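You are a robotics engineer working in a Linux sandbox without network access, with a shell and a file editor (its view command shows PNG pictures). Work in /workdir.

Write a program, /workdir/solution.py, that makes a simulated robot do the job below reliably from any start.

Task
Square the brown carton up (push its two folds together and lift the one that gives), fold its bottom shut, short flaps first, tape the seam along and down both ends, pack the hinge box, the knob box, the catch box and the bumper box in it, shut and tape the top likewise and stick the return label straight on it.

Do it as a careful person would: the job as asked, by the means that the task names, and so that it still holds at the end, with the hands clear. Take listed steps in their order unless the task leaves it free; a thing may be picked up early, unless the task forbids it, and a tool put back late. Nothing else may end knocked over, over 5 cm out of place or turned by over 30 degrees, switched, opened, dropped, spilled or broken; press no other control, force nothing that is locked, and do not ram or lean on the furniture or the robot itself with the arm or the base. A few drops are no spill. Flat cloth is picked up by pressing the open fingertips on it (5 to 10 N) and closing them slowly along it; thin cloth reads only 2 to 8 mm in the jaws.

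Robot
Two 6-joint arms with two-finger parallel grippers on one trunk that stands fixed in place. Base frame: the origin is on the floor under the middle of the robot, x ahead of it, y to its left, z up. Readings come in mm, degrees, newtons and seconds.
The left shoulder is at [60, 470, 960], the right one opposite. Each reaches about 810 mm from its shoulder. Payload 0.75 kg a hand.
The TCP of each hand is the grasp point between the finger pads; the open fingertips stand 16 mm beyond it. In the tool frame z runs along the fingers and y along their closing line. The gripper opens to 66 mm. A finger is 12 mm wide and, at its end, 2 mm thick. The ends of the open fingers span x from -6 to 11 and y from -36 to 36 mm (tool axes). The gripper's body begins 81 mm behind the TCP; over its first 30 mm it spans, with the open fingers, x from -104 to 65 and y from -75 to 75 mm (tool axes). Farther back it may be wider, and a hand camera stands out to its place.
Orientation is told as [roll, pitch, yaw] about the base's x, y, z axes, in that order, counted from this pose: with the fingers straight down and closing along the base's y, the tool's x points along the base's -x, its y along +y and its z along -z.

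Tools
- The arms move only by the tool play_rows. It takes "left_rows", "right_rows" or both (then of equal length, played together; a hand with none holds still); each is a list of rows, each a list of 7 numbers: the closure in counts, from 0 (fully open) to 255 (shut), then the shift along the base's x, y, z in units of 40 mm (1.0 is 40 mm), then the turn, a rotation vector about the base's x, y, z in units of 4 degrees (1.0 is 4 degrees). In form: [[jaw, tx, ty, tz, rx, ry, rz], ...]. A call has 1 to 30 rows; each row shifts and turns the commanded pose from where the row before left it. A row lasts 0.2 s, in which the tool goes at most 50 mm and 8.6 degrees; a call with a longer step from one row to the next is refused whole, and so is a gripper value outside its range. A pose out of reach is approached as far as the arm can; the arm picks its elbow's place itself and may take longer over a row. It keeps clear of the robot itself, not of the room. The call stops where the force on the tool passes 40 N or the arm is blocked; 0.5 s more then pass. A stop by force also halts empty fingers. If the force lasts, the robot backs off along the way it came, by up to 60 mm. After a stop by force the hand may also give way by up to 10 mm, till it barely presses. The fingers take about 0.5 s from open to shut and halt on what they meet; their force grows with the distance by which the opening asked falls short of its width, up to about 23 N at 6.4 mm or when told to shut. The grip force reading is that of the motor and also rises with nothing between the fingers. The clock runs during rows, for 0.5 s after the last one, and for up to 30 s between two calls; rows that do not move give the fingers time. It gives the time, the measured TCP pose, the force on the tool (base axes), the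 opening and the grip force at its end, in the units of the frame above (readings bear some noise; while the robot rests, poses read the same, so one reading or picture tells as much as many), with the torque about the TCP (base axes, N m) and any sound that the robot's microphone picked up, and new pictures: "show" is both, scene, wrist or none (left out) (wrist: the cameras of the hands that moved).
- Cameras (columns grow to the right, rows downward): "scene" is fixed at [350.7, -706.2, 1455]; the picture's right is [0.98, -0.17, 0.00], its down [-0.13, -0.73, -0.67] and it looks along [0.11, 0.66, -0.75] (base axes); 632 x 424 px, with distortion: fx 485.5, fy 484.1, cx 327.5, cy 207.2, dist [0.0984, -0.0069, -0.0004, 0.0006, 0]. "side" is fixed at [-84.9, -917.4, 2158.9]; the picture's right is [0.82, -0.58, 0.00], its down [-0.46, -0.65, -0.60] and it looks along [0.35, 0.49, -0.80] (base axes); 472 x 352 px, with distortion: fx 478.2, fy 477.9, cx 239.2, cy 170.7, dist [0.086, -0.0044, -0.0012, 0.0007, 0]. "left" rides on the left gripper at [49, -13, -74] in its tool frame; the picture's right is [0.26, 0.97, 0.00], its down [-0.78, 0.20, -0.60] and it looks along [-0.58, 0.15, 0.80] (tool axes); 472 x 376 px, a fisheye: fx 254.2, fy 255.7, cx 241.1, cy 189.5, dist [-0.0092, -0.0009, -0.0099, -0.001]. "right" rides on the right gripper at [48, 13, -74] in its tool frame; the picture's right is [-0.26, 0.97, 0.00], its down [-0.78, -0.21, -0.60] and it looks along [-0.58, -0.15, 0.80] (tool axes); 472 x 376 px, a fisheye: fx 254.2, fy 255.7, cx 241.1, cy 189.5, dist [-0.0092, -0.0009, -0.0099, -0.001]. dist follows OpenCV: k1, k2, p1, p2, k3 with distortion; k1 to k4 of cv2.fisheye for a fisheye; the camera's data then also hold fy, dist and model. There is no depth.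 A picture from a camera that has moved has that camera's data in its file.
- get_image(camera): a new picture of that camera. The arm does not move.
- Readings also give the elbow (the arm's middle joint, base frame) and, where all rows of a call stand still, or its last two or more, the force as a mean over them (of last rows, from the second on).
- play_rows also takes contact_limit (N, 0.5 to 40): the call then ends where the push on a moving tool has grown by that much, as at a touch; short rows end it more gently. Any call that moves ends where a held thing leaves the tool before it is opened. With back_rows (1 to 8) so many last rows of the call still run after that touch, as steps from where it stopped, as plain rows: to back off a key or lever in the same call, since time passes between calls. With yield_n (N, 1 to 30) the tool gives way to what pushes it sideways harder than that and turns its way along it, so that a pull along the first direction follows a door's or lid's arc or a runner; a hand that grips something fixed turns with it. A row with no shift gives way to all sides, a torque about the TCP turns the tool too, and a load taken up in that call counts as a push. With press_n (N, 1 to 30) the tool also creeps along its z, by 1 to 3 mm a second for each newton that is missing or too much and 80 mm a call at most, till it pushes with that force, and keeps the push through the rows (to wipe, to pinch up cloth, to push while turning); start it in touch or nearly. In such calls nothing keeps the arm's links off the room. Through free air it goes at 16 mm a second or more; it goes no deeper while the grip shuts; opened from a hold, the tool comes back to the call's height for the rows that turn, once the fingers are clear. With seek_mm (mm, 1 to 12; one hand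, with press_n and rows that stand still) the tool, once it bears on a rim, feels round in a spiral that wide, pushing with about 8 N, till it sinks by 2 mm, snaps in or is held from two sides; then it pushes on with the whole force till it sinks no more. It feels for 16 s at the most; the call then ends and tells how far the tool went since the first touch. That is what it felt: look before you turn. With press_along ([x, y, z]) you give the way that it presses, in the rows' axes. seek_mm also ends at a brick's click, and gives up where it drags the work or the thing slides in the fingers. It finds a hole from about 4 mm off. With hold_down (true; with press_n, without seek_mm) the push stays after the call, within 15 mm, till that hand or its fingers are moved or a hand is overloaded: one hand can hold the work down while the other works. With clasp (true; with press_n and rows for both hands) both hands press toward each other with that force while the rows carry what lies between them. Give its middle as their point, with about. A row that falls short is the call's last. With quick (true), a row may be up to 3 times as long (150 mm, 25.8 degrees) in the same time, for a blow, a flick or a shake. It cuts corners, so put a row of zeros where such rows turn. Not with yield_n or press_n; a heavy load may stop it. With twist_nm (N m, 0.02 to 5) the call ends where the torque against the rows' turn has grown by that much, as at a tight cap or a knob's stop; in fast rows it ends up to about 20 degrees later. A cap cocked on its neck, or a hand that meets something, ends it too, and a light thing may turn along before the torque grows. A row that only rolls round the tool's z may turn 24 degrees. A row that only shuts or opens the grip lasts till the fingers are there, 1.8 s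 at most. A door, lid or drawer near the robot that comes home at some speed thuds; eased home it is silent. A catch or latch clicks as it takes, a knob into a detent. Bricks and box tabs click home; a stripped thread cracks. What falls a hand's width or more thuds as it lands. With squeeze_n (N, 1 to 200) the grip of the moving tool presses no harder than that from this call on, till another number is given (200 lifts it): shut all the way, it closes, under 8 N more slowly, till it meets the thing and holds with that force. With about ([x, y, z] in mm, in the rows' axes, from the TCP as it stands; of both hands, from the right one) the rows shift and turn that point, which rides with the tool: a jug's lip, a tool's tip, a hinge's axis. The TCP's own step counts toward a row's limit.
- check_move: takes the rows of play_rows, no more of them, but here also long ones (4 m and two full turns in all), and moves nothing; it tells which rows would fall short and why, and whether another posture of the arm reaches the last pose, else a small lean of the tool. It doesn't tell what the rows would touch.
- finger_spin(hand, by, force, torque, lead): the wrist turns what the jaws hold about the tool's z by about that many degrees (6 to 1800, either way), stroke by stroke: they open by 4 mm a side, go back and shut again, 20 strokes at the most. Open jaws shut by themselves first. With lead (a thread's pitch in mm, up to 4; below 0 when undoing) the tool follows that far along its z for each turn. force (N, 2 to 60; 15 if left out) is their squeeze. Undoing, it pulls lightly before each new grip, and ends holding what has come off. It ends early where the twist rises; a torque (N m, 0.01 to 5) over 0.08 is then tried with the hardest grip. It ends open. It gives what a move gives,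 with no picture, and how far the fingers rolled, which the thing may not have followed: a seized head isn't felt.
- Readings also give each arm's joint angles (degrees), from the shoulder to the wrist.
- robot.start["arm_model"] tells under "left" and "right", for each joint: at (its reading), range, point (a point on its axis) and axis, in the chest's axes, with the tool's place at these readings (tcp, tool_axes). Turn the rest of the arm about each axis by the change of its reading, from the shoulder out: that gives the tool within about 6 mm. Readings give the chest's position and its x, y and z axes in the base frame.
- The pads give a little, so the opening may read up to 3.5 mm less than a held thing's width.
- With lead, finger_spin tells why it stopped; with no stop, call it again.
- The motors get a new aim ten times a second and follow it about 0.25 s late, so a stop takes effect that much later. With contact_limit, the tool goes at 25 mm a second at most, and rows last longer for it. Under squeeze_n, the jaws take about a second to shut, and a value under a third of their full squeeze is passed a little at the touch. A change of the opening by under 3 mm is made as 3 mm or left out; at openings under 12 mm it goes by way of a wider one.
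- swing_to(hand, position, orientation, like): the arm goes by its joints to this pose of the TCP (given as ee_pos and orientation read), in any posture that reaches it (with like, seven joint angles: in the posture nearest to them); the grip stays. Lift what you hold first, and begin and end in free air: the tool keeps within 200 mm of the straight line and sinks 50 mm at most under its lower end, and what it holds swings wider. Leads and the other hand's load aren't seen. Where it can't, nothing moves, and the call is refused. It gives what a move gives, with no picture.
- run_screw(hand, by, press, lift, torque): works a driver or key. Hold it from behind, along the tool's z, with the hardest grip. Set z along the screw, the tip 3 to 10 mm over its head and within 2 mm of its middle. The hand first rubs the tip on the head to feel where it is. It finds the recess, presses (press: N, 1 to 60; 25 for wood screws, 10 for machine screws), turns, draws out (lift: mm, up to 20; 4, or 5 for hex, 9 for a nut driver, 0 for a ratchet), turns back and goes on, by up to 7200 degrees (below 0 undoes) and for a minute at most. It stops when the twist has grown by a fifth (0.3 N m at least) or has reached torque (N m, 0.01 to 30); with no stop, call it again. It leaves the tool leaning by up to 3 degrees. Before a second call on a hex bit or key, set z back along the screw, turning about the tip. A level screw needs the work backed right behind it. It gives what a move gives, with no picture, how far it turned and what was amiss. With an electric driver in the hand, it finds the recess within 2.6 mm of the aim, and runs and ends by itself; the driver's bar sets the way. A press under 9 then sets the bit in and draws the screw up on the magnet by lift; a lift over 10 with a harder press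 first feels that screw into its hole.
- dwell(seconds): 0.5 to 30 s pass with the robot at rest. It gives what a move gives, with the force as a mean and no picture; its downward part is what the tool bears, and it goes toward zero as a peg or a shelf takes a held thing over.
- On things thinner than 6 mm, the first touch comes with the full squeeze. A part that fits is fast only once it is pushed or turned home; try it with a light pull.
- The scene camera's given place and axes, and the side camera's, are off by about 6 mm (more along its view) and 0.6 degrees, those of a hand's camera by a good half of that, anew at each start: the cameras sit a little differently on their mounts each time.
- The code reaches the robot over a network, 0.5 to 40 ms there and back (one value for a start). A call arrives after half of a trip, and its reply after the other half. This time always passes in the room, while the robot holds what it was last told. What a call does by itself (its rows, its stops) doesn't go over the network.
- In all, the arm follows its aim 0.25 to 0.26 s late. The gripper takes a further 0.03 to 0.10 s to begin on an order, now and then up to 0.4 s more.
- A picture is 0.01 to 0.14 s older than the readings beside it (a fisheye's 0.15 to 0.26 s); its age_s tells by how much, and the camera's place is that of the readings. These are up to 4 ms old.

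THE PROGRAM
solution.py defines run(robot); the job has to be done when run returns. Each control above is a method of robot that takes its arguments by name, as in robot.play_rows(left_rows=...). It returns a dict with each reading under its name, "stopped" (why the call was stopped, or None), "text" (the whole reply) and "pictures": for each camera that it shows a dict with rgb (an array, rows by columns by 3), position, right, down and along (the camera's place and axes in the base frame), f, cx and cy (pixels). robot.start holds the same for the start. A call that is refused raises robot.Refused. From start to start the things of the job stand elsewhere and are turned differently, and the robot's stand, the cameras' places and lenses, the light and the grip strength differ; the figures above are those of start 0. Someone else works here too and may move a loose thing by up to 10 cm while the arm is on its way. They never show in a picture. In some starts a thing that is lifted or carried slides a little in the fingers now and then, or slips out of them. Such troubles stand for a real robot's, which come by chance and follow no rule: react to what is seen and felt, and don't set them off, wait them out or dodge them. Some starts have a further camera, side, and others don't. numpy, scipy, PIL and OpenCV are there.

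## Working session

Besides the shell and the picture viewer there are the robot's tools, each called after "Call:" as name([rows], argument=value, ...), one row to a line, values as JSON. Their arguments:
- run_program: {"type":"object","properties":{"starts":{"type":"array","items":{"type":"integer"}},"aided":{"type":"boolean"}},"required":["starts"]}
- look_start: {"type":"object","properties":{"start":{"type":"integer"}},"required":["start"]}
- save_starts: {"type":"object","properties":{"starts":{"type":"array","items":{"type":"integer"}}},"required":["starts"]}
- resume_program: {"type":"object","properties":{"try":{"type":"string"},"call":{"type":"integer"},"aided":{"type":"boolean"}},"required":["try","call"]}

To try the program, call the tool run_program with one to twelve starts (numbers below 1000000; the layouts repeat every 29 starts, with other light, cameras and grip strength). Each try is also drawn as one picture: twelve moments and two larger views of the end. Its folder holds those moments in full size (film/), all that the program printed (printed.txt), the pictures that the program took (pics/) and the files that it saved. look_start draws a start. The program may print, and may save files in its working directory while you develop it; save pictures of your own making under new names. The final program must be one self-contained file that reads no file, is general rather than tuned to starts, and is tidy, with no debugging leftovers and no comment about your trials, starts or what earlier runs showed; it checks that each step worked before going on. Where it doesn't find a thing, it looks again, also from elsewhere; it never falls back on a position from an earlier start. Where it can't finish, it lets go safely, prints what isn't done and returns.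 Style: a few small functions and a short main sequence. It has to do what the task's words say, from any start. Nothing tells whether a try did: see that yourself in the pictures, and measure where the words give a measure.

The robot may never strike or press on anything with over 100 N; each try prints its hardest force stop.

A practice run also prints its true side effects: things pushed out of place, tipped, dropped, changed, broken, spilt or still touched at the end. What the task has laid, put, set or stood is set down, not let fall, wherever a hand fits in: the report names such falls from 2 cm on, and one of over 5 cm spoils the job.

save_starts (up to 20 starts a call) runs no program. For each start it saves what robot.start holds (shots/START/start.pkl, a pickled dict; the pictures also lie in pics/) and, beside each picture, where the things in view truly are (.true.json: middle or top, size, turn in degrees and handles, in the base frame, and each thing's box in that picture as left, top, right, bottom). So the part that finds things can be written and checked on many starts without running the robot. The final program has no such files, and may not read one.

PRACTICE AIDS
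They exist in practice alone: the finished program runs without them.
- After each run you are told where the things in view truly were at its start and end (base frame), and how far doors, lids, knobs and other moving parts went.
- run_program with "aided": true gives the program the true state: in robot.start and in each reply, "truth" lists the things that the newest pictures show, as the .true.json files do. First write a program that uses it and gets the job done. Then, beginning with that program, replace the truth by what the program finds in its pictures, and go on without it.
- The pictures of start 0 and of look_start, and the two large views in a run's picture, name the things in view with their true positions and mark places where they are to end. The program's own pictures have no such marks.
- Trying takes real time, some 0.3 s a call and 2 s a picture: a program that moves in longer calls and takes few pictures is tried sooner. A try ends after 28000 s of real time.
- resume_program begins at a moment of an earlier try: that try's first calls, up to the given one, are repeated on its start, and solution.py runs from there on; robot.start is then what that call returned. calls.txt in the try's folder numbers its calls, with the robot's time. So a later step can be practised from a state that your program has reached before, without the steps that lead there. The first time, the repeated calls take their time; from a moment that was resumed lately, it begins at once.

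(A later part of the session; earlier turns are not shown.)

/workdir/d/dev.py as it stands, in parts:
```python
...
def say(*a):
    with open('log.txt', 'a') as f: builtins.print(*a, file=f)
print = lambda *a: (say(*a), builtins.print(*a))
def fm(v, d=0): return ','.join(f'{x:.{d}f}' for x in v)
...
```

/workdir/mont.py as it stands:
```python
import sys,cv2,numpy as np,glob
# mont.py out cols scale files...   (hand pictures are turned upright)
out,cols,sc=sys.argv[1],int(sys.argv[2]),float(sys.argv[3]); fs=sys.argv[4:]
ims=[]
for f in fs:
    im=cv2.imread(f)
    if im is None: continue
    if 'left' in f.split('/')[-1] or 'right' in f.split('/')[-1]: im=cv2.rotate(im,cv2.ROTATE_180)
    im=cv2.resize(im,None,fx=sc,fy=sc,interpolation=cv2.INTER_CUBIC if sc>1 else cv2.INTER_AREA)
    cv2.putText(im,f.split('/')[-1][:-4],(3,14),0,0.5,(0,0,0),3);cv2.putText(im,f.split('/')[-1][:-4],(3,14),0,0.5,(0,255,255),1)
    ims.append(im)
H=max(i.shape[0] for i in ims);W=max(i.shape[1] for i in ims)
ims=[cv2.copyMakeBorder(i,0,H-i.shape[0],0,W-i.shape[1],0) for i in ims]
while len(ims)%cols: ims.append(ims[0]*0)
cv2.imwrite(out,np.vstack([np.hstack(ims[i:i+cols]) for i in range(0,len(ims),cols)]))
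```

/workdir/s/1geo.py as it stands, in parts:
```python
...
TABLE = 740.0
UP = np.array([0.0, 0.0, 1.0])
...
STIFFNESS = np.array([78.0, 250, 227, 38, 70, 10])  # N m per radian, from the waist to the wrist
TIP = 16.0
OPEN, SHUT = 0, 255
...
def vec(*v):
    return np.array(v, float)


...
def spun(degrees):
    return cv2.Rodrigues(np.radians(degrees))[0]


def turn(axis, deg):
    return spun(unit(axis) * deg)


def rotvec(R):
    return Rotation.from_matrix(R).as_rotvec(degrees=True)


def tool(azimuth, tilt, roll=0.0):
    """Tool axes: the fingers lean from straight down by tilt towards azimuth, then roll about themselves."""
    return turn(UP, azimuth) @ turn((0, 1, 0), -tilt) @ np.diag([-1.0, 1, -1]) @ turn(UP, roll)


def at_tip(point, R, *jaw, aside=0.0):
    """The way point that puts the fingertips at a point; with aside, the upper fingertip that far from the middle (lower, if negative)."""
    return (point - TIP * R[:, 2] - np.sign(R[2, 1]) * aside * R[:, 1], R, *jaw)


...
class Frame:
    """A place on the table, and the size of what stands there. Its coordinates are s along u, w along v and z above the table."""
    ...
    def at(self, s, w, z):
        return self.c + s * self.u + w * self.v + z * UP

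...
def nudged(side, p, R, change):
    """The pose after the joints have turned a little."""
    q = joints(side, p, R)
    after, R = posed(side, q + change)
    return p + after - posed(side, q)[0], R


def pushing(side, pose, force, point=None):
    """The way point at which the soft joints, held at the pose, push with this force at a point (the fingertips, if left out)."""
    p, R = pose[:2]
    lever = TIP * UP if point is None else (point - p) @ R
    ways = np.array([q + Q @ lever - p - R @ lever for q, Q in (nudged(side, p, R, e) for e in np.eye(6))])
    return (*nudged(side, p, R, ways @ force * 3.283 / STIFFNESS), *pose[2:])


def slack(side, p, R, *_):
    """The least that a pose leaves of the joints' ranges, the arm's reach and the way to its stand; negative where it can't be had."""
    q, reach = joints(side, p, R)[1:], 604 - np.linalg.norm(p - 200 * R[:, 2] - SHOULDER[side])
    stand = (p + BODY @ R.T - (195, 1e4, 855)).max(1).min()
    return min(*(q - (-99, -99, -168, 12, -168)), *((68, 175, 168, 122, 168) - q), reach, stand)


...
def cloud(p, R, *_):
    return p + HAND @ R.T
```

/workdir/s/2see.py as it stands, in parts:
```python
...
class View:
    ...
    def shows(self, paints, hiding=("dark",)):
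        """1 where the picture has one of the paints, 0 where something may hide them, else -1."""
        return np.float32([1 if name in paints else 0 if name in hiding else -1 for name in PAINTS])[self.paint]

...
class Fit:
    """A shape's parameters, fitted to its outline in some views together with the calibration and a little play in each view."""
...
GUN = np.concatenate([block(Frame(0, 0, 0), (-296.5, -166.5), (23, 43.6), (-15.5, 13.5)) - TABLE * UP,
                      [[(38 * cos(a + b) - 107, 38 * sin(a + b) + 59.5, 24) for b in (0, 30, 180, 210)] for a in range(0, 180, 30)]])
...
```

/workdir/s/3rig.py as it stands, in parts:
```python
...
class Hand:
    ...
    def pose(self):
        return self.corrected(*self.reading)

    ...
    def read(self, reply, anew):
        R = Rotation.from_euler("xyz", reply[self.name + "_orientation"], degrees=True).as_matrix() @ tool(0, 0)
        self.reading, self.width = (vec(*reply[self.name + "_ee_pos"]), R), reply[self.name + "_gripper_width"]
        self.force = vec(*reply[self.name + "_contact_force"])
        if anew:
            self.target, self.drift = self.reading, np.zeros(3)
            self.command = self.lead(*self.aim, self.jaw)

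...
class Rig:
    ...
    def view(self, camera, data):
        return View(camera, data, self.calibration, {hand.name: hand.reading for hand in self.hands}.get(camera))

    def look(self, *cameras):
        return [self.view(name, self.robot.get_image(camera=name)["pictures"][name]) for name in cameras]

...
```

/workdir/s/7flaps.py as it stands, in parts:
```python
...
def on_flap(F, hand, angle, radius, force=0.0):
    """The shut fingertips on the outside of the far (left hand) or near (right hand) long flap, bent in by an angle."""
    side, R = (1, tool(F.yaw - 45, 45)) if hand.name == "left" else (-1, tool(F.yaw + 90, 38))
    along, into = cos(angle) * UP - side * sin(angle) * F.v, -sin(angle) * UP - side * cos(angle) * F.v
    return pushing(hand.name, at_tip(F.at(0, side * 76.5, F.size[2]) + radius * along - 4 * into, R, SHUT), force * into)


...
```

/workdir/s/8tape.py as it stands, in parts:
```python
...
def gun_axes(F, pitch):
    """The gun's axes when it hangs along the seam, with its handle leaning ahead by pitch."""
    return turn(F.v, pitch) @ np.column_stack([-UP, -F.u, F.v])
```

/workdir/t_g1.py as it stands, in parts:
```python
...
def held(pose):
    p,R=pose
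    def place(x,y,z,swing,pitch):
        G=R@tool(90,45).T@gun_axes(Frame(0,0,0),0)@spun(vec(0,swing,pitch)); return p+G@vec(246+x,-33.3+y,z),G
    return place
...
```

```bash
cd /workdir; sed -n 113,275p src/lib.py; cat runs/081_start16/log.txt; ls runs/081_start16/pics | tail -30
```

```text
def hold_flaps(rig,F,z,at=-15,tilt=45):
    L=rig.left; W=lambda az,h: at_tip(F.at(at,0,z+h),tool(F.yaw-az,tilt),OPEN)
    print([joints('left',*W(*w)[:2]) for w in ((35,70),(60,0))])
    rig.move(left=W(35,70),rest=2); L.trim()
    rig.move(left=[W(35,30),W(58,0),W(58,-8)],speed=60); log(rig,'holding')
def take_gun(rig,at=-95):
    R=rig.right; g=MEMO['gun']; a=g[3]; ex,ey=heading(a),heading(a+90)
    h=vec(*g[:3])+at*ex-17*ey; RR=tool(a,8)
    rig.move(right=flight(R,(h+70*UP,RR,OPEN),TABLE+200),speed=200,spin=42); R.trim()
    rig.move(right=(h+2*UP,RR),speed=80); rig.grip(R,SHUT); log(rig,'gun','r')
    rig.move(right=[(h+120*UP+30*ex,RR),(h+300*UP,RR)],speed=120)
    RR=tool(45,45)
    rig.move(right=(vec(400,-420,1150),RR),spin=30)
    rig.move(right=(R.aim,RR),squeeze_n=6,rest=12); rig.move(right=(R.aim,RR),squeeze_n=200,rest=5)
def gun_axes(t,phi):
    p=np.radians(phi); x=-UP*np.cos(p)-t*np.sin(p); y=-t*np.cos(p)+UP*np.sin(p)
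    return np.column_stack([x,y,np.cross(x,y)])
class Gun:
    def __init__(s,rig,hand): s.rig,s.hand=rig,hand; s.see()
    def see(s):
        g=gun_true(s.rig,s.hand)
        if g: s.r,s.G=s.hand.R.T@(g[0]-s.hand.p),s.hand.R.T@g[1]
        return g
    def way(s,p,G):
        R=G@s.G.T; return (p-R@s.r,R)
    def tell(s,tag,F):
        c,u=F.c,F.u
        g=gun_true(s.rig,s.hand); B=np.array([u,np.cross(UP,u),UP]); h=s.hand
        if g: x=B@g[1][:,0]; z=B@g[1][:,2]; print('   roller',fm(B@(g[0]-c)),'fwd %.0f side %.0f yaw %.0f'%(np.degrees(np.arctan2(-x[0],-x[2])),np.degrees(np.arcsin(z[2])),np.degrees(np.arctan2(-z[0],z[1]))),'| read',fm(B@(h.p+h.R@s.r-c)),'aim',fm(B@(h.aim+h.aim_R@s.r-c)),'F',fm(B@h.force))
        log(s.rig,tag,'')
        for n,t in truth(s.rig).items():
            if 'tape' in n and 'gun' not in n: print('   ',t)

def tape(rig,F,Z):
    L,R=rig.left,rig.right; MEMO['gy']=-np.sign(R.R[:,1]@F.u); snap(rig,'left'); gun=Gun(rig,R); gun.tell('hang',F)
    P=lambda s,z,phi,w=0: gun.way(F.at(s,w,Z+z),gun_axes(F.u,phi))
    rig.move(right=[P(-60,30,0,-190),P(-165,20,0,-150),P(-165,-20,0)],speed=150,show='scene'); R.trim(); gun.see() or (snap(rig,'left'),gun.see()); gun.tell('hover',F)
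    rig.move(right=[P(-140,-58,0),P(-106,-58,0)],speed=60,show='scene'); gun.tell('wall',F)
    rig.move(right=[P(-106,-5,0)],speed=50,show='scene'); gun.tell('up',F)
    rig.move(right=[P(-106,10,2),P(-92,5,4),P(-70,2,6)],speed=40,show='scene'); gun.tell('top',F)
    A=lambda az,w,z,jaw: at_tip(F.at(-15,w,Z+z),tool(F.yaw-az,45),jaw)
    rig.move(left=[A(58,0,15,OPEN),A(58,55,20,SHUT),A(58,55,-10,SHUT)],speed=70); log(rig,'aside','l')
    rig.move(right=[P(10,2,14),P(95,2,28)],speed=60,show='scene'); gun.tell('along',F)
    rig.move(right=[P(108,1,38),P(112,-6,45),P(102,-20,48)],speed=40,spin=20,show='scene'); gun.tell('corner',F)
    rig.move(right=[P(100,-60,48)],speed=40,show='scene'); gun.tell('down',F)
    rig.move(right=[P(104,-64,30)],speed=40,spin=20,show='scene'); gun.tell('cut',F)
    rig.move(right=[P(160,-50,25),P(170,20,10,-60),P(170,30,0,-200)],speed=120,show='scene'); gun.tell('off',F)
    rig.move(left=at_tip(F.at(-150,60,Z+90),tool(F.yaw-25,40),OPEN),show='both')
def rolling(gun,F,Z):
    def P(s,z,phi,along=0,down=0,w=0):
        G=gun_axes(F.u,phi); at=F.at(s,w,Z+z); p,R=gun.way(at,G)
        T=(np.cross(at-p,along*F.u-down*UP)+np.cross(G@vec(125,22,0),3.5*UP))@F.v/1000
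        return (p+4.5*along*F.u-2.0*down*UP,turn(F.v,9*T)@R)
    return P
def put_gun(rig,at=-95):
    R=rig.right; g=MEMO['gun']; a=g[3]; ex,ey=heading(a),heading(a+90)
    h=vec(*g[:3])+at*ex-17*ey; toe=h+245*ex
    arc=lambda th,tilt,dz=0: (toe-245*(np.cos(np.radians(th))*ex-np.sin(np.radians(th))*UP)+(dz-29*np.sin(np.radians(th))**2)*UP,tool(a,tilt))
    rig.move(right=[arc(75,45,70),arc(68,68,40)],speed=100,spin=25); R.trim(); gunpose(rig)
    rig.move(right=[arc(62,66),arc(50,55),arc(35,42),arc(20,28),arc(8,16),arc(0,10,1)],speed=90,spin=25,show='scene'); gunpose(rig)
    rig.grip(R,OPEN); rig.shift(R,90*UP); snap(rig,'right'); gunpose(rig)
def lay_down(rig,F,to):
    L,R=rig.left,rig.right; RL,RR=tool(F.yaw-10,36),tool(F.yaw+150,50)
    def both(*ws): return dict(left=[at_tip(F.at(-111-a,w,z),RL,SHUT) for a,b,w,z in ws],right=[at_tip(F.at(111+b,w,z),RR,SHUT) for a,b,w,z in ws])
    a=both((35,35,-45,200))
    rig.move(left=flight(L,a['left'][0],TABLE+200),right=flight(R,a['right'][0],TABLE+200),speed=200,spin=42)
    rig.move(**both((22,22,-45,130))); L.trim(); R.trim()
    rig.move(**both((-3,0,-45,130),(-3,-28,-45,130)),speed=50); log(rig,'clasped')
    rig.move(**both((-3,-28,-30,165),(-3,-28,0,190),(-3,-28,to,195)),speed=60,show='scene'); log(rig,'lifted')
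    rig.move(**both((-3,-28,to,120)),speed=60,show='scene'); log(rig,'laid')
    rig.move(**both((5,5,to,120),(30,30,to,130),(40,40,to,220)),speed=80); log(rig,'free')
def stand_path(A,B,beta,th0,du,end=76,far=238):
    def at(F,w,z,th,back=0,jaw=SHUT):
        H=turn(-F.u,th); R=axes(H@heading(F.yaw+90+beta),H@UP)
        if R[:,0]@F.u<0: R=R@turn(UP,180)
        return (F.at(du,w,z)-back*R[:,2],R,jaw)
    mix=lambda k: Frame(*(A.c+k*(B.c-A.c))[:2],A.yaw+k*(B.yaw-A.yaw)); d=np.hypot(far,150)
    return [at(A,-112,160,th0,55,OPEN),at(A,-112,160,th0,0,OPEN),at(A,-110,180,th0),at(A,-98,210,th0+5),at(A,-75,min(250,d+10),th0+18),at(mix(.15),-45,d+14,60),
            at(mix(.55),-20,d+24,68),at(B,-8,d+24,end),at(B,-8,d-2,end),at(B,28,(d+far)/2+2,end),at(B,66,far-2,end)]
def stand_plan(A,B,far):
    return max((min(ease('right',stand_path(A,B,b,t,5,far=far)),15)-0.2*abs(t-25)-0.1*abs(b-10),b,t) for b in (-20,-10,0,10,20) for t in (20,30,40))
def stand_up(rig,A,B,far=238):
    R=rig.right; s,b,t=stand_plan(A,B,far); way=stand_path(A,B,b,t,5,far=far); print('stand',s,b,t)
    rig.move(right=flight(R,way[0],TABLE+175),speed=200,spin=42); R.trim()
    rig.move(right=way[1],speed=80); log(rig,'at flap','r')
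    rig.move(right=way[2],speed=40,rest=2); log(rig,'pinched','r')
    rig.move(right=way[3:8],speed=110,show='scene'); log(rig,'hanging','r')
    rig.move(right=way[8:],speed=70); log(rig,'down','r')
    rig.grip(R,128); rig.shift(R,-55*R.aim_R[:,2],show='scene'); log(rig,'off','r')
def upright_frame(rig):
    for cam in (None,'scene','right','left'):
        if cam: snap(rig,cam)
        T=truth(rig)
        for a,b in (('left wall','right wall'),('left top flap','right top flap')):
            if a in T and b in T and max(abs(T[a]['now']),abs(T[b]['now']))<(2 if 'flap' in a else 200):
                a,b=vec(*T[a]['centre']),vec(*T[b]['centre']); return Frame(*((a+b)/2)[:2],wrap(bearing(b-a)+45,180)-45)
        if 'brown carton' in T and 'back wall' in T:
            a,b=vec(*T['brown carton']['centre']),vec(*T['back wall']['centre']); return Frame(*((a+b)/2)[:2],wrap(T['brown carton']['yaw']+45,180)-45)
def flaps(rig,tag,F=None):
    T=truth(rig); t=T.get('inside'); print(tag,'#',CALLS[0],{n:T.get(n+' top flap',{}).get('now') for n in ('left','right','back','front')},t and (fm(t['top']),t['yaw']),T.get('brown carton',{}).get('tilt'),*([h.name[0]+' '+fm(F.of(tip(h)))+' F '+fm(F.of(F.c+h.force)) for h in (rig.left,rig.right)] if F else []))
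def spread(rig,F,z=103,hold=8):
    L,R=rig.left,rig.right; sg={L:1,R:-1}
    Rs={L:tool(F.yaw-45,40),R:tool(F.yaw+90,22)}
    W=lambda h,w,up: at_tip(F.at(0,sg[h]*w,z+up),Rs[h],SHUT)
    both=lambda *ws: dict(left=[W(L,*w) for w in ws],right=[W(R,*w) for w in ws])
    rig.move(left=flight(L,W(L,50,100),TABLE+z+100),right=flight(R,W(R,50,100),TABLE+z+100),speed=200,spin=42); L.trim(); R.trim()
    rig.move(**both((52,62),(75,52)),speed=60,show='wrist'); flaps(rig,'touch',F)
    rig.move(**both((100,40),(122,20)),speed=50,show='both'); flaps(rig,'out',F)
    rig.note(rig.robot.dwell(seconds=hold))
    rig.move(**both((105,60),(85,110)),speed=100,show='both'); flaps(rig,'off',F)
def hold_wall(rig,F,z=103,s=0):
    R=rig.right; RR=pick('right',F.at(s,-74,z),F.yaw+90,4)
    rig.move(right=flight(R,(F.at(s,-79,z+110),RR,OPEN),TABLE+z+100),speed=200,spin=42); R.trim()
    rig.move(right=(F.at(s,-74,z+9),RR),speed=100); rig.grip(R,SHUT)
def free_wall(rig):
    R=rig.right; rig.grip(R,128); rig.shift(R,-105*R.aim_R[:,2])
def bend_out(rig,F,z=103,hold=6):
    L=rig.left; W=lambda w,up,a: at_tip(F.at(0,w,z+up),turn(F.u,-a)@tool(F.yaw,32),SHUT)
    print([slack('left',*W(*w)[:2]) for w in ((52,100,10),(52,60,10),(105,48,20),(130,10,25))])
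    rig.move(left=flight(L,W(52,100,10),TABLE+z+100),speed=200,spin=42); L.trim()
    hold_wall(rig,F,z); flaps(rig,'pinched',F)
    rig.move(left=[W(52,62,10),W(80,58,10)],speed=60,show='wrist'); flaps(rig,'touch',F)
    rig.move(left=[W(112,44,18),W(132,18,25),W(135,0,25)],speed=50,show='both'); flaps(rig,'out',F)
    rig.note(rig.robot.dwell(seconds=hold))
    rig.move(left=[W(120,40,25),W(95,110,20)],speed=100,show='both'); flaps(rig,'off',F)
def bend_back(rig,F,z=103):
    L=rig.left; W=lambda w,up,a: at_tip(F.at(0,w,z+up),turn(F.u,-a)@tool(F.yaw,32),SHUT)
    rig.move(left=[W(160,90,10),W(160,30,10)],speed=100)
    for w,up in ((115,45),(85,55),(65,58),(45,58)):
        rig.move(left=[W(w,up,10)],speed=50,show='both',rest=8); flaps(rig,'in',F)
        rig.move(left=[W(w+40,up-5,10)],speed=80,show='both'); flaps(rig,'  rest',F)
SIZE={'hinge':(92,50,30),'knob':(78,52,40),'catch':(70,44,28),'bumper':(60,40,24)}
def boxpose(rig,n):
    truth(rig); t=KNOWN[n+' box']; return vec(*t['centre']),t['yaw']
def hold_pose(n,c,az,tilt,off=0,lean=0,floor=0):
    R=turn(heading(az),lean)@tool(az,tilt); return at_tip(vec(*c[:2],TABLE+floor+SIZE[n][2]-17)+(off+5*np.sin(np.radians(tilt))/0.35)*heading(az),R)
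def back(w,d,*jaw): return (w[0]-d*unit(w[1][:,2]-UP),w[1],*jaw)
def tellbox(rig,n,tag,F=None):
    t=truth(rig).get(n+' box'); print('  ',tag,'#',CALLS[0],n,t and (fm(F.of(vec(*t['centre']))) if F else fm(t['centre']),round(wrap(t['yaw']-(F.yaw+90 if F else 0),180)),t['tilt']),'w %.1f %.1f'%(rig.left.width,rig.right.width))
def grab(rig,h,n,w):
    rig.move(**{h.name:flight(h,(w[0]+190*UP,w[1],OPEN),TABLE+195)+[(w[0]+60*UP,w[1])]},speed=200,spin=42); h.trim()
    rig.go(h,w,speed=80); rig.grip(h,SHUT); rig.go(h,(w[0]+80*UP,w[1]),speed=120,show='wrist'); tellbox(rig,n,'lifted')
def transfer(rig,n,spot,yaw):
    L=rig.left; c,a=boxpose(rig,n)
    best=max((min(slack('left',*hold_pose(n,c,a+f,t,0,l)),slack('left',*hold_pose(n,spot,yaw+g,t,0,l)),20)-0.3*abs(t)-abs(l)-0.02*abs(wrap(a+f-yaw-g))-0.02*abs(wrap(a+f+45)),f,g,t,l) for f in (0,180) for g in (0,180) for t in (0,12,24,36) for l in (0,-12,12))
    _,f,g,t,l=best; print('transfer',n,best)
    grab(rig,L,n,hold_pose(n,c,a+f,t,0,l)); w=hold_pose(n,spot,yaw+g,t,0,l)
    rig.move(left=flight(L,back(w,70),TABLE+110),speed=200,spin=42); L.trim()
    rig.move(left=back(w,-2),speed=80); rig.grip(L,OPEN); rig.move(left=back(w,90),show='wrist'); tellbox(rig,n,'set')
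    rig.move(left=flight(L,(vec(370,340,950),tool(-30,10)),TABLE+130),speed=250,spin=42)
def pack(rig,n,s,push=None):
    R=rig.right; c,a=boxpose(rig,n); a=wrap(a-60,180)+60; off={'hinge':18,'knob':16,'catch':9,'bumper':6}[n]
    grab(rig,R,n,hold_pose(n,c,a,24,off))
    rig.move(right=(R.aim+(TABLE+250-R.aim[2])*UP,R.aim_R))
    F=upright_frame(rig); W=lambda s,up=0: hold_pose(n,F.at(s,31-off,0),F.yaw+90,20,off,0,7.5+up)
    rig.move(right=W(s[0],190),show='wrist'); R.trim(); tellbox(rig,n,'over',F)
    t=truth(rig).get(n+' box'); d=F.of(vec(*t['centre']))-vec(s[0],31-off,190+7.5+SIZE[n][2]/2) if t else vec(0,0,0)
    F=Frame(*F.at(-d[0],-d[1],0)[:2],F.yaw)
    rig.move(right=[W(s[0],100-d[2]),W(s[0],30-d[2])],speed=100,show='wrist'); tellbox(rig,n,'in',F); flaps(rig,'  ',F)
    rig.move(right=[W(s[0],2-d[2]),W(s[-1],2-d[2]),W(s[-1],-2-d[2])],speed=50,show='wrist'); tellbox(rig,n,'down',F)
    rig.grip(R,jaw_for(SIZE[n][1]+10)); rig.move(right=W(s[-1],30-d[2]),speed=80,show='wrist'); tellbox(rig,n,'free',F)
    if push:
        g=np.sign(push); P=lambda s,z,lean: at_tip(F.at(s,27,z-d[2]),turn(F.v,-g*lean)@tool(F.yaw+90,19),SHUT)
  #155_1 gun  413,-705,6 err 11,3,1 0.96/90 
   gun #158 r: tip 323,-731,755 e 0,1,-0 F 1,-2,4 w22 |  Kbf=53 lbf=95 lw=88 carton:315,-179,866 y-44 t90 inside:368,-125,911 y-44
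[take_gun] #161 t=345  Kbf=53 fbf=53 lbf=95 lw=88 rbf=95 carton:315,-179,866 y-44 t90 inside:368,-125,911 y-44
    #163 roller 259,-196,-23 pitch -1 side -3 yaw 0 in hand 176,-33,177 F 1,-0,-3 w21.8  Kbf=53 fbf=53 lbf=95 lw=88 rbf=95 -4,-6,-0
    #167 roller -64,-101,10 pitch -1 side -3 yaw 6 in hand 178,-37,180 F 2,-5,-7 w21.8  Kbf=53 fbf=53 lbf=95 lw=88 rbf=95 15,26,-6
    #170 roller 51,-106,-41 pitch 42 side -3 yaw -8 in hand 181,-33,179 F -6,-4,-6 w21.8  Kbf=53 fbf=53 lbf=95 lw=87 rbf=95 61,34,9
  #171 !! hands (99, 0) slack (-4, 'r', 0)
    #173 roller 74,-106,-52 pitch 83 side -1 yaw -11 in hand 189,-36,169 F -8,-2,-3 w21.8  Kbf=53 fbf=53 lbf=95 lw=87 rbf=95 68,28,16
192_side.json
192_side.png
195_right.json
195_right.png
203_right.json
203_right.png
204_scene.json
204_scene.png
206_right.json
206_right.png
207_scene.json
207_scene.png
208_left.json
208_left.png
210_right.json
210_right.png
211_scene.json
211_scene.png
213_right.json
213_right.png
214_scene.json
214_scene.png
```

View /workdir/start0/pics/000_scene.png

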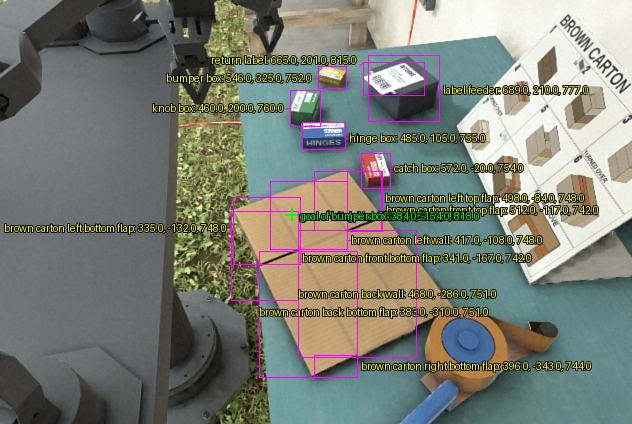

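```bash
cd /workdir; P=runs/081_start16/pics; python3 mont.py v/a.png 3 1 $P/204_scene.png $P/203_right.png $P/208_left.png $P/207_scene.png $P/206_right.png $P/214_scene.png; grep -il "tape" runs/*/printed.txt | tail -30 | tr '\n' ' '
```

```text
runs/003_start0/printed.txt runs/029_start6/printed.txt 
```

View /workdir/v/a.png

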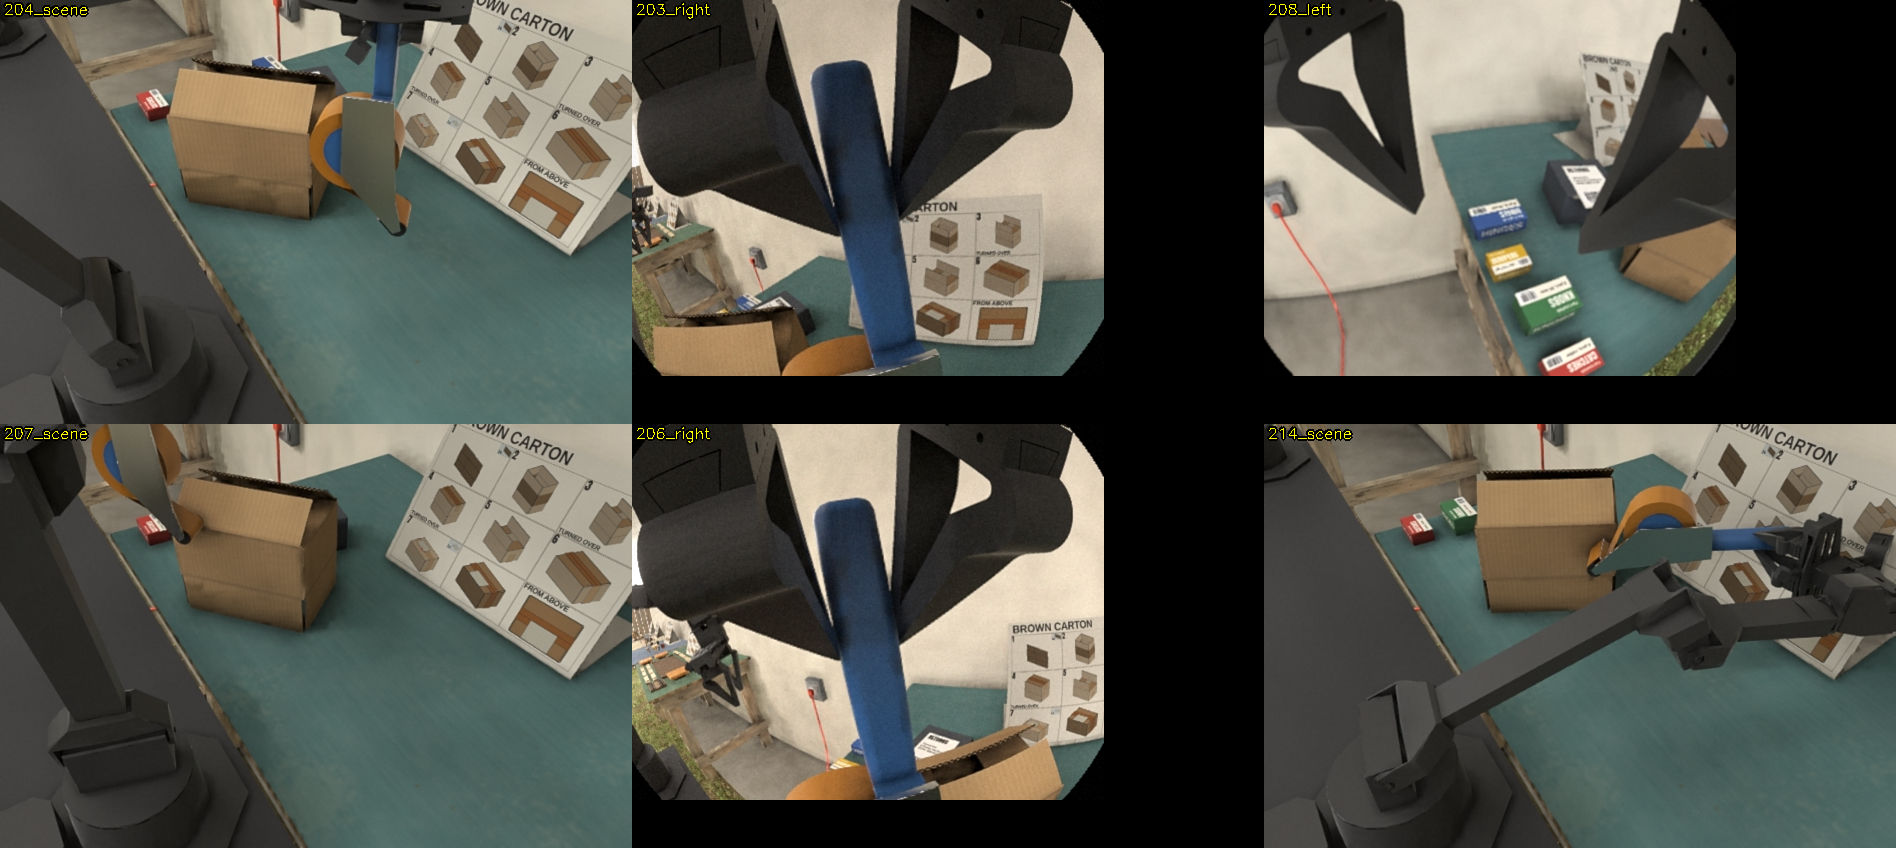

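```bash
cd /workdir; grep -l "snap" runs/*/log.txt runs/*/printed.txt 2>/dev/null | tr '\n' ' '; echo; for f in $(grep -l "snap" runs/*/log.txt runs/*/printed.txt 2>/dev/null | tail -3); do echo "== $f"; grep -v "^    T" $f | cut -c1-170 | head -36; done
```

```text
runs/034_start6/log.txt runs/042_start6/log.txt runs/047_start6/log.txt runs/048_start6/log.txt runs/049_start6/log.txt runs/050_start6/log.txt runs/051_start6/log.txt runs/055_start6/log.txt runs/056_start6/log.txt 
== runs/051_start6/log.txt
[hold] #73 l: tip 341,-40,920 e 4,-8,26 F 2,-1,16 w66 | Kbf=90 Ktf=2 fbf=90 lbf=95 lw=88 rbf=94 carton:327,-136,866 y-47 t90 inside:384,-84,911 y-47
axis in tool [53.  8. 85.]
   roller 39,-24,206 fwd 13 side -4 yaw 1 | read 24,-1,211 aim 20,0,219 F -1,-7,-11
[go (20, 40, 15)] #74 Kbf=90 Ktf=2 fbf=90 lbf=95 lw=88 rbf=94 carton:327,-136,866 y-47 t90 inside:384,-84,911 y-47
  #75 heard rip
   roller 23,-8,191 fwd 19 side -2 yaw -0 | read 43,4,184 aim 50,0,171 F -3,-6,0
[go (50, -8, 15)] #75 Kbf=90 Ktf=2 fbf=90 lbf=95 lw=88 rbf=94 carton:327,-136,866 y-47 t90 inside:384,-84,911 y-47
  #76 heard snap
   roller 37,-152,233 fwd -0 side -5 yaw -0 | read 39,-134,238 aim 40,-130,239 F -1,5,2
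[go (40, 60, 0, -130)] #76 Kbf=90 Ktf=2 fbf=90 lbf=95 lw=88 rbf=94 carton:327,-136,866 y-47 t90 inside:384,-84,911 y-47
  #77 heard rip
[back flap] #78 l: tip 417,-43,913 e 0,-4,28 F -4,4,20 w0 | Kbf=90 Ktf=7 fbf=46 ftf=-3 lbf=97 lw=87 rbf=94 carton:388,-118,866 y-70 t90 inside:461,-92,911 y-70
  #79 right hand out of reach, approached as far as the arm can row 8 (row 8: the arm is stretched; short by 19.0 mm and 2.0 degrees)
  FATAL ['row 8 (row 8: the arm is stretched; short by 19.0 mm and 2.0 degrees)'] [40.0, 42.2, 0.0, 70.0, 64.5, 56.9, -99.4] [72.3, 24.1, 0.0, 16.5, -26.5, 112.1, 25.5]
== runs/055_start6/log.txt
  #94 heard rip
   roller 143,9,174 fwd 35 side 2 yaw 0 | read 140,-4,158 aim 125,0,156 F -5,-5,-7
[go (95, 12, 45, 0, 8)] #94 Kbf=90 Ktf=2 fbf=90 lbf=95 lw=87 rbf=94 carton:325,-138,866 y-47 t90 inside:381,-85,911 y-47
   roller 165,12,170 fwd 39 side 2 yaw -1 | read 160,-1,152 aim 145,-0,151 F -5,-4,-6
[go (112, 12, 50, 0, 8)] #95 Kbf=90 Ktf=2 fbf=90 lbf=95 lw=87 rbf=94 carton:325,-138,866 y-47 t90 inside:381,-85,911 y-47
   roller 159,11,182 fwd 54 side 3 yaw -0 | read 149,-2,164 aim 131,0,169 F -5,-3,-5
[go (126, 2, 60, 0, 3)] #96 Kbf=90 Ktf=2 fbf=90 lbf=95 lw=87 rbf=94 carton:325,-138,866 y-47 t90 inside:381,-85,911 y-47
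   roller 157,9,191 fwd 87 side 3 yaw -1 | read 138,1,176 aim 131,-0,183 F -7,-4,-3
[go (134, -14, 87)] #97 Kbf=90 Ktf=2 fbf=90 lbf=95 lw=87 rbf=94 carton:325,-138,866 y-47 t90 inside:381,-85,911 y-47
   roller 111,12,203 fwd 91 side 2 yaw -2 | read 90,1,189 aim 86,-0,196 F 8,5,-8
[go (122, -16, 87, -7)] #98 Kbf=90 Ktf=2 fbf=90 lbf=95 lw=87 rbf=94 carton:325,-138,866 y-47 t90 inside:381,-85,911 y-47
   roller 112,15,189 fwd 93 side 2 yaw -2 | read 90,3,174 aim 86,0,164 F -6,-4,0
[go (122, -48, 87, -7)] #99 Kbf=90 Ktf=2 fbf=90 lbf=95 lw=87 rbf=94 carton:325,-138,866 y-47 t90 inside:381,-85,911 y-47
   roller 113,14,190 fwd 68 side 2 yaw -1 | read 100,2,169 aim 97,0,156 F 8,5,-2
[go (124, -48, 60, -2)] #100 Kbf=90 Ktf=2 fbf=90 lbf=95 lw=87 rbf=94 carton:325,-138,866 y-47 t90 inside:381,-85,911 y-47
   roller 127,14,154 fwd 33 side 2 yaw -1 | read 112,-1,143 aim 84,0,147 F 6,6,-4
[go (122, -46, 32, -2)] #101 Kbf=90 Ktf=2 fbf=90 lbf=95 lw=87 rbf=94 carton:325,-138,866 y-47 t90 inside:381,-85,911 y-47
  #102 heard snap
   roller 207,-54,229 fwd 9 side -0 yaw 2 | read 205,-60,222 aim 194,-60,219 F 3,5,-2
[go (200, 40, 10, 0, 0, -60)] #102 Kbf=90 Ktf=2 fbf=90 lbf=95 lw=87 rbf=94 carton:325,-138,866 y-47 t90 inside:381,-85,911 y-47
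[off] #103 l: tip 421,30,1009 e -1,-0,-0 F 7,-4,-0 w66 | Kbf=90 Ktf=2 fbf=90 lbf=95 lw=87 rbf=94 carton:325,-138,866 y-47 t90 inside:381,-85,911 y-47
   gun ('696,-396,913', 54.0, 74, '691,-431,1001', '752,1074')
   gun ('619,-459,783', 33.0, 6, '550,-524,790', '739,828')
   gun ('618,-464,769', 32.0, 0, '548,-528,769', '740,798')
== runs/056_start6/log.txt
  #94 heard rip
   roller 94,8,190 fwd 10 side 1 yaw -1 | read 96,5,187 aim 92,0,171 F -2,-3,-1
[go (100, 12, 8, 0, 10)] #94 Kbf=90 fbf=90 lbf=95 lw=87 rbf=94 carton:324,-139,866 y-47 t90 inside:380,-86,911 y-47
   roller 167,9,193 fwd 86 side 3 yaw -2 | read 149,1,179 aim 142,-0,187 F -7,-4,-3
[go (145, -10, 87)] #96 Kbf=90 fbf=90 lbf=95 lw=87 rbf=94 carton:325,-139,866 y-47 t90 inside:380,-86,911 y-47
   roller 142,1,153 fwd 86 side -0 yaw -0 | read 141,-2,152 aim 140,-0,159 F 8,6,-8
[go (140, -20, 87, 0)] #97 Kbf=90 fbf=90 lbf=95 lw=87 rbf=94 carton:325,-139,866 y-47 t90 inside:380,-86,911 y-47
  #98 heard rip
   roller 126,5,129 fwd 80 side -1 yaw -4 | read 116,-3,147 aim 91,0,159 F 14,4,-7
[go (122, -20, 87, -7)] #98 Kbf=90 Ktf=2 fbf=90 lbf=95 lw=87 rbf=94 carton:325,-138,866 y-47 t90 inside:380,-86,911 y-47
   roller 126,8,100 fwd 79 side -1 yaw -4 | read 115,-3,119 aim 91,0,127 F 0,-5,-1
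[go (122, -52, 87, -7)] #99 Kbf=90 Ktf=2 fbf=90 lbf=95 lw=87 rbf=94 carton:325,-138,866 y-47 t90 inside:380,-85,911 y-47
  #101 heard snap
   roller 213,-1,213 fwd 18 side -2 yaw -3 | read 196,-2,227 aim 190,0,229 F 0,2,-6
[go (190, 50, 20, 0)] #101 Kbf=90 Ktf=2 fbf=90 lbf=95 lw=87 rbf=94 carton:325,-138,866 y-47 t90
[off] #102 l: tip 420,28,1009 e -2,-2,0 F 6,-5,0 w66 | Kbf=90 Ktf=2 fbf=90 lbf=95 lw=87 rbf=94 carton:325,-138,866 y-47 t90
   gun ('693,-393,913', 52.0, 73, '685,-430,1000', '752,1073')
   gun ('618,-458,783', 33.0, 6, '550,-524,789', '739,827')
   gun ('617,-467,769', 35.0, 0, '551,-535,769', '740,798')
[clasped] #110 l: tip 270,-42,868 e -6,-1,-2 F -6,8,3 w0 | r: tip 424,-197,871 e 17,-17,1 F 11,-4,0 w0 | Kbf=90 fbf=90 lbf=95 lw=87 rbf=94 carton:326,-142,867 y-43 t90 in
[lifted] #111 l: tip 338,22,928 e -3,1,-7 F -1,-1,-2 w0 | r: tip 493,-138,936 e 20,-20,1 F -3,-7,-0 w0 | Kbf=90 fbf=90 lbf=95 lw=87 rbf=94 carton:398,-79,938 y-46 t148 in
  #112 left hand out of reach, approached as far as the arm can row 3 (row 3: the arm can't take that pose from this posture; short by 4.0 mm and 0.0 degrees)
  FATAL ["row 3 (row 3: the arm can't take that pose from this posture; short by 4.0 mm and 0.0 degrees)"] [57.9, 14.4, 0.0, 114.5, -16.1, 1.7, 16.8] [23.3, 34.7, 0.0, 80
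```

```bash
cd /workdir; ls runs/056_start6/pics | grep png | tail -12 | tr '\n' ' '; ls runs/055_start6/pics | grep png | tail -8 | tr '\n' ' '; ls runs/056_start6 runs/056_start6/film; tail -30 runs/056_start6/printed.txt | cut -c1-250
```

```text
125_scene.png 127_scene.png 128_scene.png 131_scene.png 132_scene.png 133_scene.png 136_scene.png 139_right.png 143_scene.png 144_scene.png 124_scene.png 131_scene.png 134_scene.png 137_scene.png 140_right.png 141_scene.png runs/056_start6:
calls.txt
film
film.png
log.txt
pics
printed.txt
solution.py
states.jsonl
truth.jsonl

runs/056_start6/film:
00_173s.png
01_174s.png
02_182s.png
03_188s.png
04_193s.png
05_200s.png
06_200s.png
07_202s.png
08_214s.png
09_226s.png
10_227s.png
11_227s.png
```

```bash
cd /workdir; P=runs/056_start6/pics; python3 mont.py v/a.png 3 1 $P/127_scene.png $P/131_scene.png $P/132_scene.png $P/133_scene.png $P/136_scene.png runs/055_start6/pics/137_scene.png
```

```text
(no output)
```

View /workdir/v/a.png

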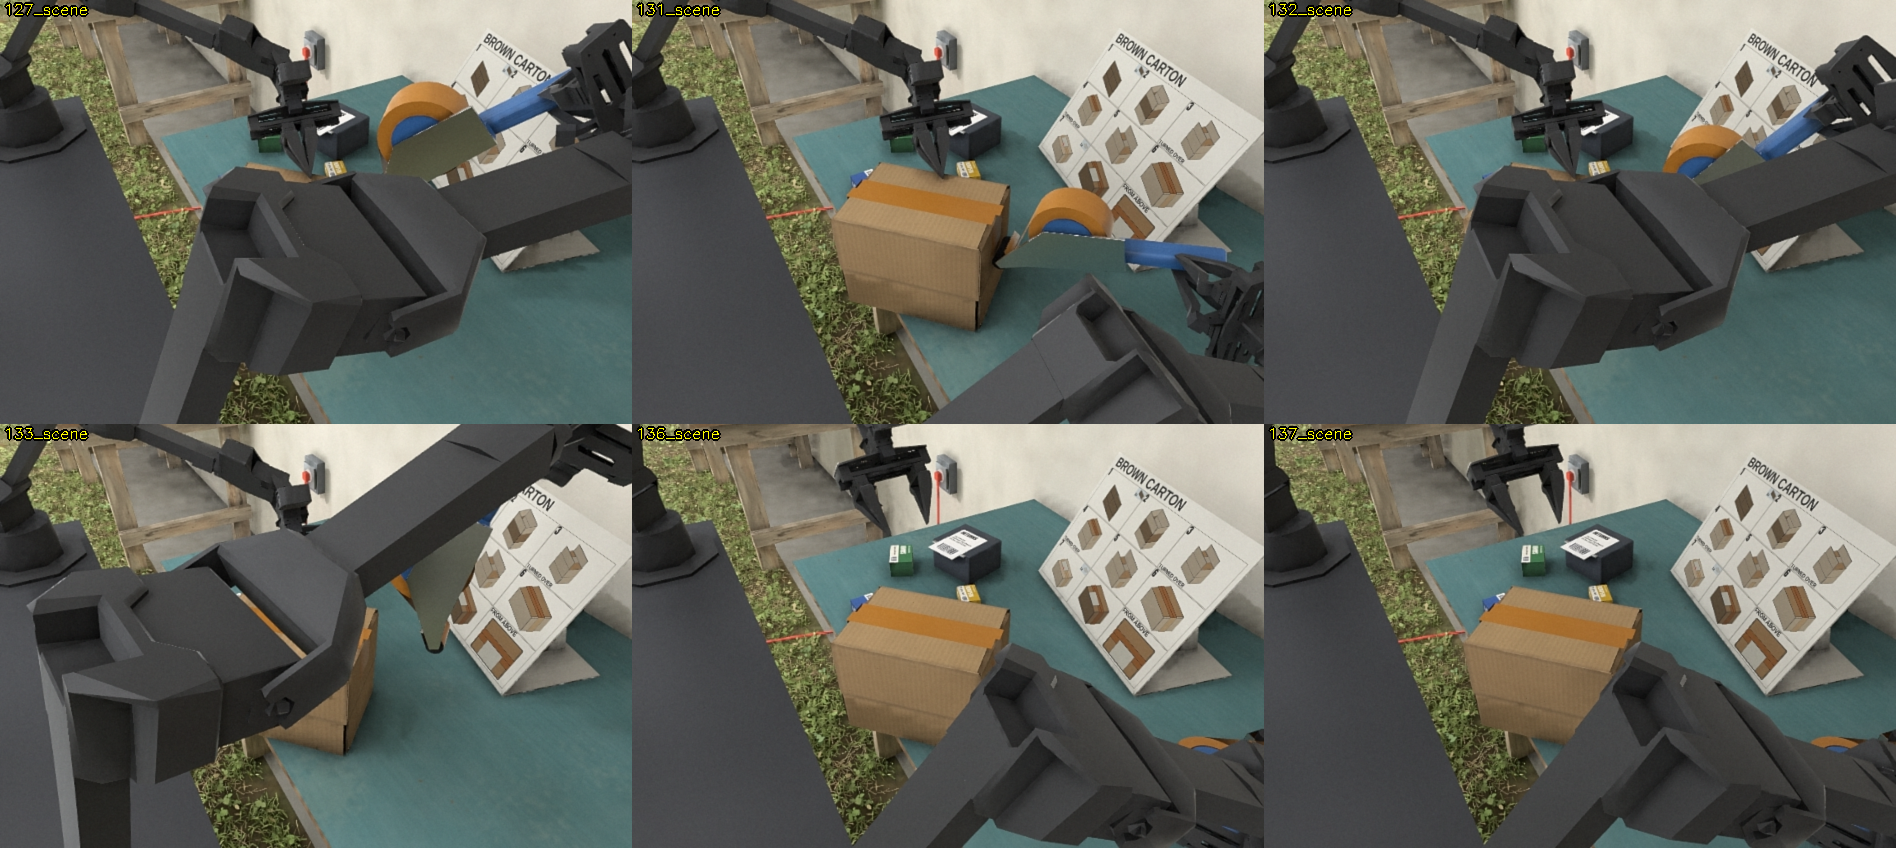

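```bash
cd /workdir; python3 - <<'E'
import re
p='s/1geo.py'; t=open(p).read()
a=t.index('def pushing('); b=t.index('def slack(')
t=t[:a]+'''def pushing(side, pose, force, torque=None):
    """The way point at which the soft joints, held at the pose, exert a force and a torque about the TCP (or else at the fingertips)."""
    p, R = pose[:2]
    torque = np.cross(TIP * R[:, 2], force) if torque is None else torque
    loads = [(q - p) @ force + np.radians(rotvec(Q @ R.T)) @ torque for q, Q in (nudged(side, p, R, e) for e in np.eye(6))]
    return (*nudged(side, p, R, 3.283 * vec(*loads) / STIFFNESS), *pose[2:])


'''+t[b:]
open(p,'w').write(t)
p='s/8tape.py'; t=open(p).read()
t+='''

def held_gun(slide=0.0, across=0.0, swing=0.0, pitch=0.0):
    """The roller's place and the gun's axes in the tool frame, when the gun sits that far from the usual."""
    G = tool(90, 45).T @ gun_axes(Frame(0, 0, 0), 0) @ spun(vec(0, 3 + swing, pitch))
    return G @ vec(249 + slide, -33.3, 12 + across), G


def see_held_gun(job):
    (view,), (p, R) = job.look("right"), job.right.pose

    def handle(*sitting):
        roller, G = held_gun(*sitting)
        return p + (roller + GUN[:6] @ G.T) @ R.T
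    fit = Fit(handle, np.zeros(4), (10, 2, 2, 3), [view], [view.shows(["blue"])], (30, 20, 14, 8, 5, 5))
    say('   held', fm(fit.values, 1), '%.2f/%d' % (fit.share, fit.agreed), fm(held_gun(*fit.values)[0]))
    return held_gun(*fit.values)


def rolling(F, held, s, z, pitch, ahead=0.0, down=0.0, w=0.0):
    """The right hand's way point that has the roller at s and z from the middle of the carton's top, and presses it ahead and down."""
    G, roller, force = gun_axes(F, pitch), F.at(s, w, F.size[2] + z), ahead * F.u - down * UP
    R = G @ held[1].T
    p = roller - R @ held[0]
    torque = np.cross(roller - p, force) + np.cross(G @ (125, 22, 0), 3.5 * UP)
    return pushing("right", (p, turn(F.v, 0.003 * torque @ F.v) @ R), force + 3.5 * UP, torque)


def bracing(F, s, w, z, jaw, force=0.0, twist=45):
    return pushing("left", at_tip(F.at(s, w, F.size[2] + z), tool(F.yaw - twist, 52), jaw), -force * UP)
'''
open(p,'w').write(t)
E
cat > t_r1.py <<'E'
from vis import *
H=held_gun(); print(H[0])
for yaw in (-45,-52,-60):
  for x,y in ((350,-125),(370,-125),(400,-95),(400,-135),(430,-95),(430,-150),(450,-100)):
    o=[]
    for top in (177,103):
        F=Frame(x,y,yaw,(227,157,top)); P=lambda *a:rolling(F,H,*a)
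        o+=[[int(slack('right',*P(*a))) for a in ((-160,20,-5,0,0,-130),(-150,-50,-8),(-125,-50,-8,5),(-100,14,5,5,10),(105,14,10,5,10),(140,5,87),(126,-50,87,-6))],
            [int(slack('left',*bracing(F,*a))) for a in ((65,0,70,OPEN,0,30),(65,0,0,OPEN,15),(0,58,0,SHUT,15,58))]]
    F=Frame(x,y,yaw,(227,157,177))
    print(yaw,x,y,o,[int(slack(h,*on_flap(F,type('H',(),{'name':h}),a,60,5))) for h in('left','right') for a in(-20,91)], fm(cloud(*rolling(Frame(x,y,yaw,(227,157,103)),H,140,-50,87))[:,[0,2]].max(0)[:1]),int(cloud(*rolling(Frame(x,y,yaw,(227,157,103)),H,140,-50,87))[:,2].min()-TABLE))
E
python3 t_r1.py
```

```text
[177.  -33.3 175.5]
-45 350 -125 [[44, 48, 49, 46, 43, 12, 9], [21, 10, 22], [54, 38, 40, 33, 30, 4, -1], [17, 5, 16]] [33, 27, 17, 6] 716 31
-45 370 -125 [[47, 46, 47, 45, 44, 7, 4], [12, 5, 19], [52, 36, 38, 31, 31, -1, -6], [15, 1, 13]] [29, 25, 15, 6] 736 32
-45 400 -95 [[50, 46, 46, 45, 44, -4, -3], [19, 7, 18], [48, 35, 37, 31, 31, -15, -17], [17, 2, 12]] [29, 26, 15, 8] 766 33
-45 400 -135 [[50, 43, 44, 43, 46, -8, -8], [-11, -18, 10], [48, 33, 34, 29, 33, -15, -20], [3, -12, 5]] [19, 18, 15, 7] 766 32
-45 430 -95 [[54, 44, 44, 45, 46, -29, -19], [1, -8, 12], [44, 33, 34, 31, 33, -32, -29], [11, -11, 6]] [22, 21, 14, 10] 796 33
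-45 430 -150 [[54, 39, 40, 42, 48, -41, -30], [-40, -49, -12], [44, 29, 30, 28, 35, -44, -40], [-26, -43, -11]] [-11, 0, 15, 8] 796 32
-45 450 -100 [[53, 42, 43, 44, 48, -50, -40], [-14, -25, 3], [42, 31, 32, 30, 34, -53, -49], [0, -19, 0]] [4, 15, 15, 11] 816 33
-52 350 -125 [[40, 54, 54, 50, 41, 23, 18], [14, 3, 16], [50, 44, 46, 38, 27, 14, 7], [16, 0, 10]] [26, 24, 21, 10] 669 30
-52 370 -125 [[42, 52, 53, 49, 41, 19, 15], [3, -6, 11], [52, 43, 44, 36, 27, 10, 4], [12, -7, 6]] [21, 21, 19, 9] 689 31
-52 400 -95 [[45, 46, 48, 49, 41, 15, 11], [9, -4, 11], [54, 43, 44, 36, 27, 6, 1], [14, -4, 6]] [18, 22, 18, 11] 719 32
-52 400 -135 [[45, 49, 50, 47, 42, 12, 8], [-20, -33, -6], [53, 39, 41, 34, 29, 4, -1], [-6, -26, -7]] [-6, 12, 16, 8] 719 32
-52 430 -95 [[48, 45, 47, 49, 43, 7, 4], [-8, -23, -4], [51, 40, 42, 35, 29, 0, -6], [6, -16, -4]] [-3, 16, 16, 11] 749 33
-52 430 -150 [[49, 46, 46, 45, 44, 1, 0], [-49, -63, -38], [49, 36, 37, 31, 31, -7, -11], [-35, -57, -32]] [-37, -15, 15, 7] 748 33
-52 450 -100 [[50, 45, 47, 48, 44, -1, -2], [-24, -40, -22], [48, 39, 40, 34, 30, -11, -14], [-10, -34, -15]] [-22, 6, 16, 11] 768 33
-60 350 -125 [[33, 45, 47, 53, 40, 27, 26], [3, -11, 5], [43, 45, 47, 44, 26, 22, 14], [12, -11, 1]] [5, 19, 28, 15] 608 30
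-60 370 -125 [[36, 45, 48, 54, 40, 27, 23], [-7, -23, -7], [46, 44, 47, 42, 26, 20, 12], [7, -17, -9]] [-8, 15, 25, 14] 629 30
-60 400 -95 [[37, 24, 36, 54, 40, 27, 21], [-2, -20, -10], [48, 37, 40, 43, 26, 17, 10], [10, -14, -10]] [-12, 16, 24, 16] 659 31
-60 400 -135 [[39, 46, 49, 52, 40, 24, 19], [-32, -50, -36], [49, 45, 48, 40, 26, 15, 9], [-18, -44, -30]] [-36, -3, 22, 12] 659 31
-60 430 -95 [[40, 19, 31, 50, 41, 22, 17], [-21, -40, -33], [51, 35, 38, 41, 26, 13, 6], [-6, -34, -27]] [-35, 4, 22, 15] 689 31
-60 430 -150 [[43, 48, 50, 50, 41, 18, 14], [-62, -80, -68], [53, 43, 45, 37, 27, 10, 3], [-48, -75, -62]] [-68, -34, 19, 10] 689 31
-60 450 -100 [[42, 19, 30, 47, 41, 18, 13], [-37, -58, -52], [53, 35, 38, 40, 27, 9, 3], [-23, -52, -46]] [-53, -13, 20, 15] 709 32
```

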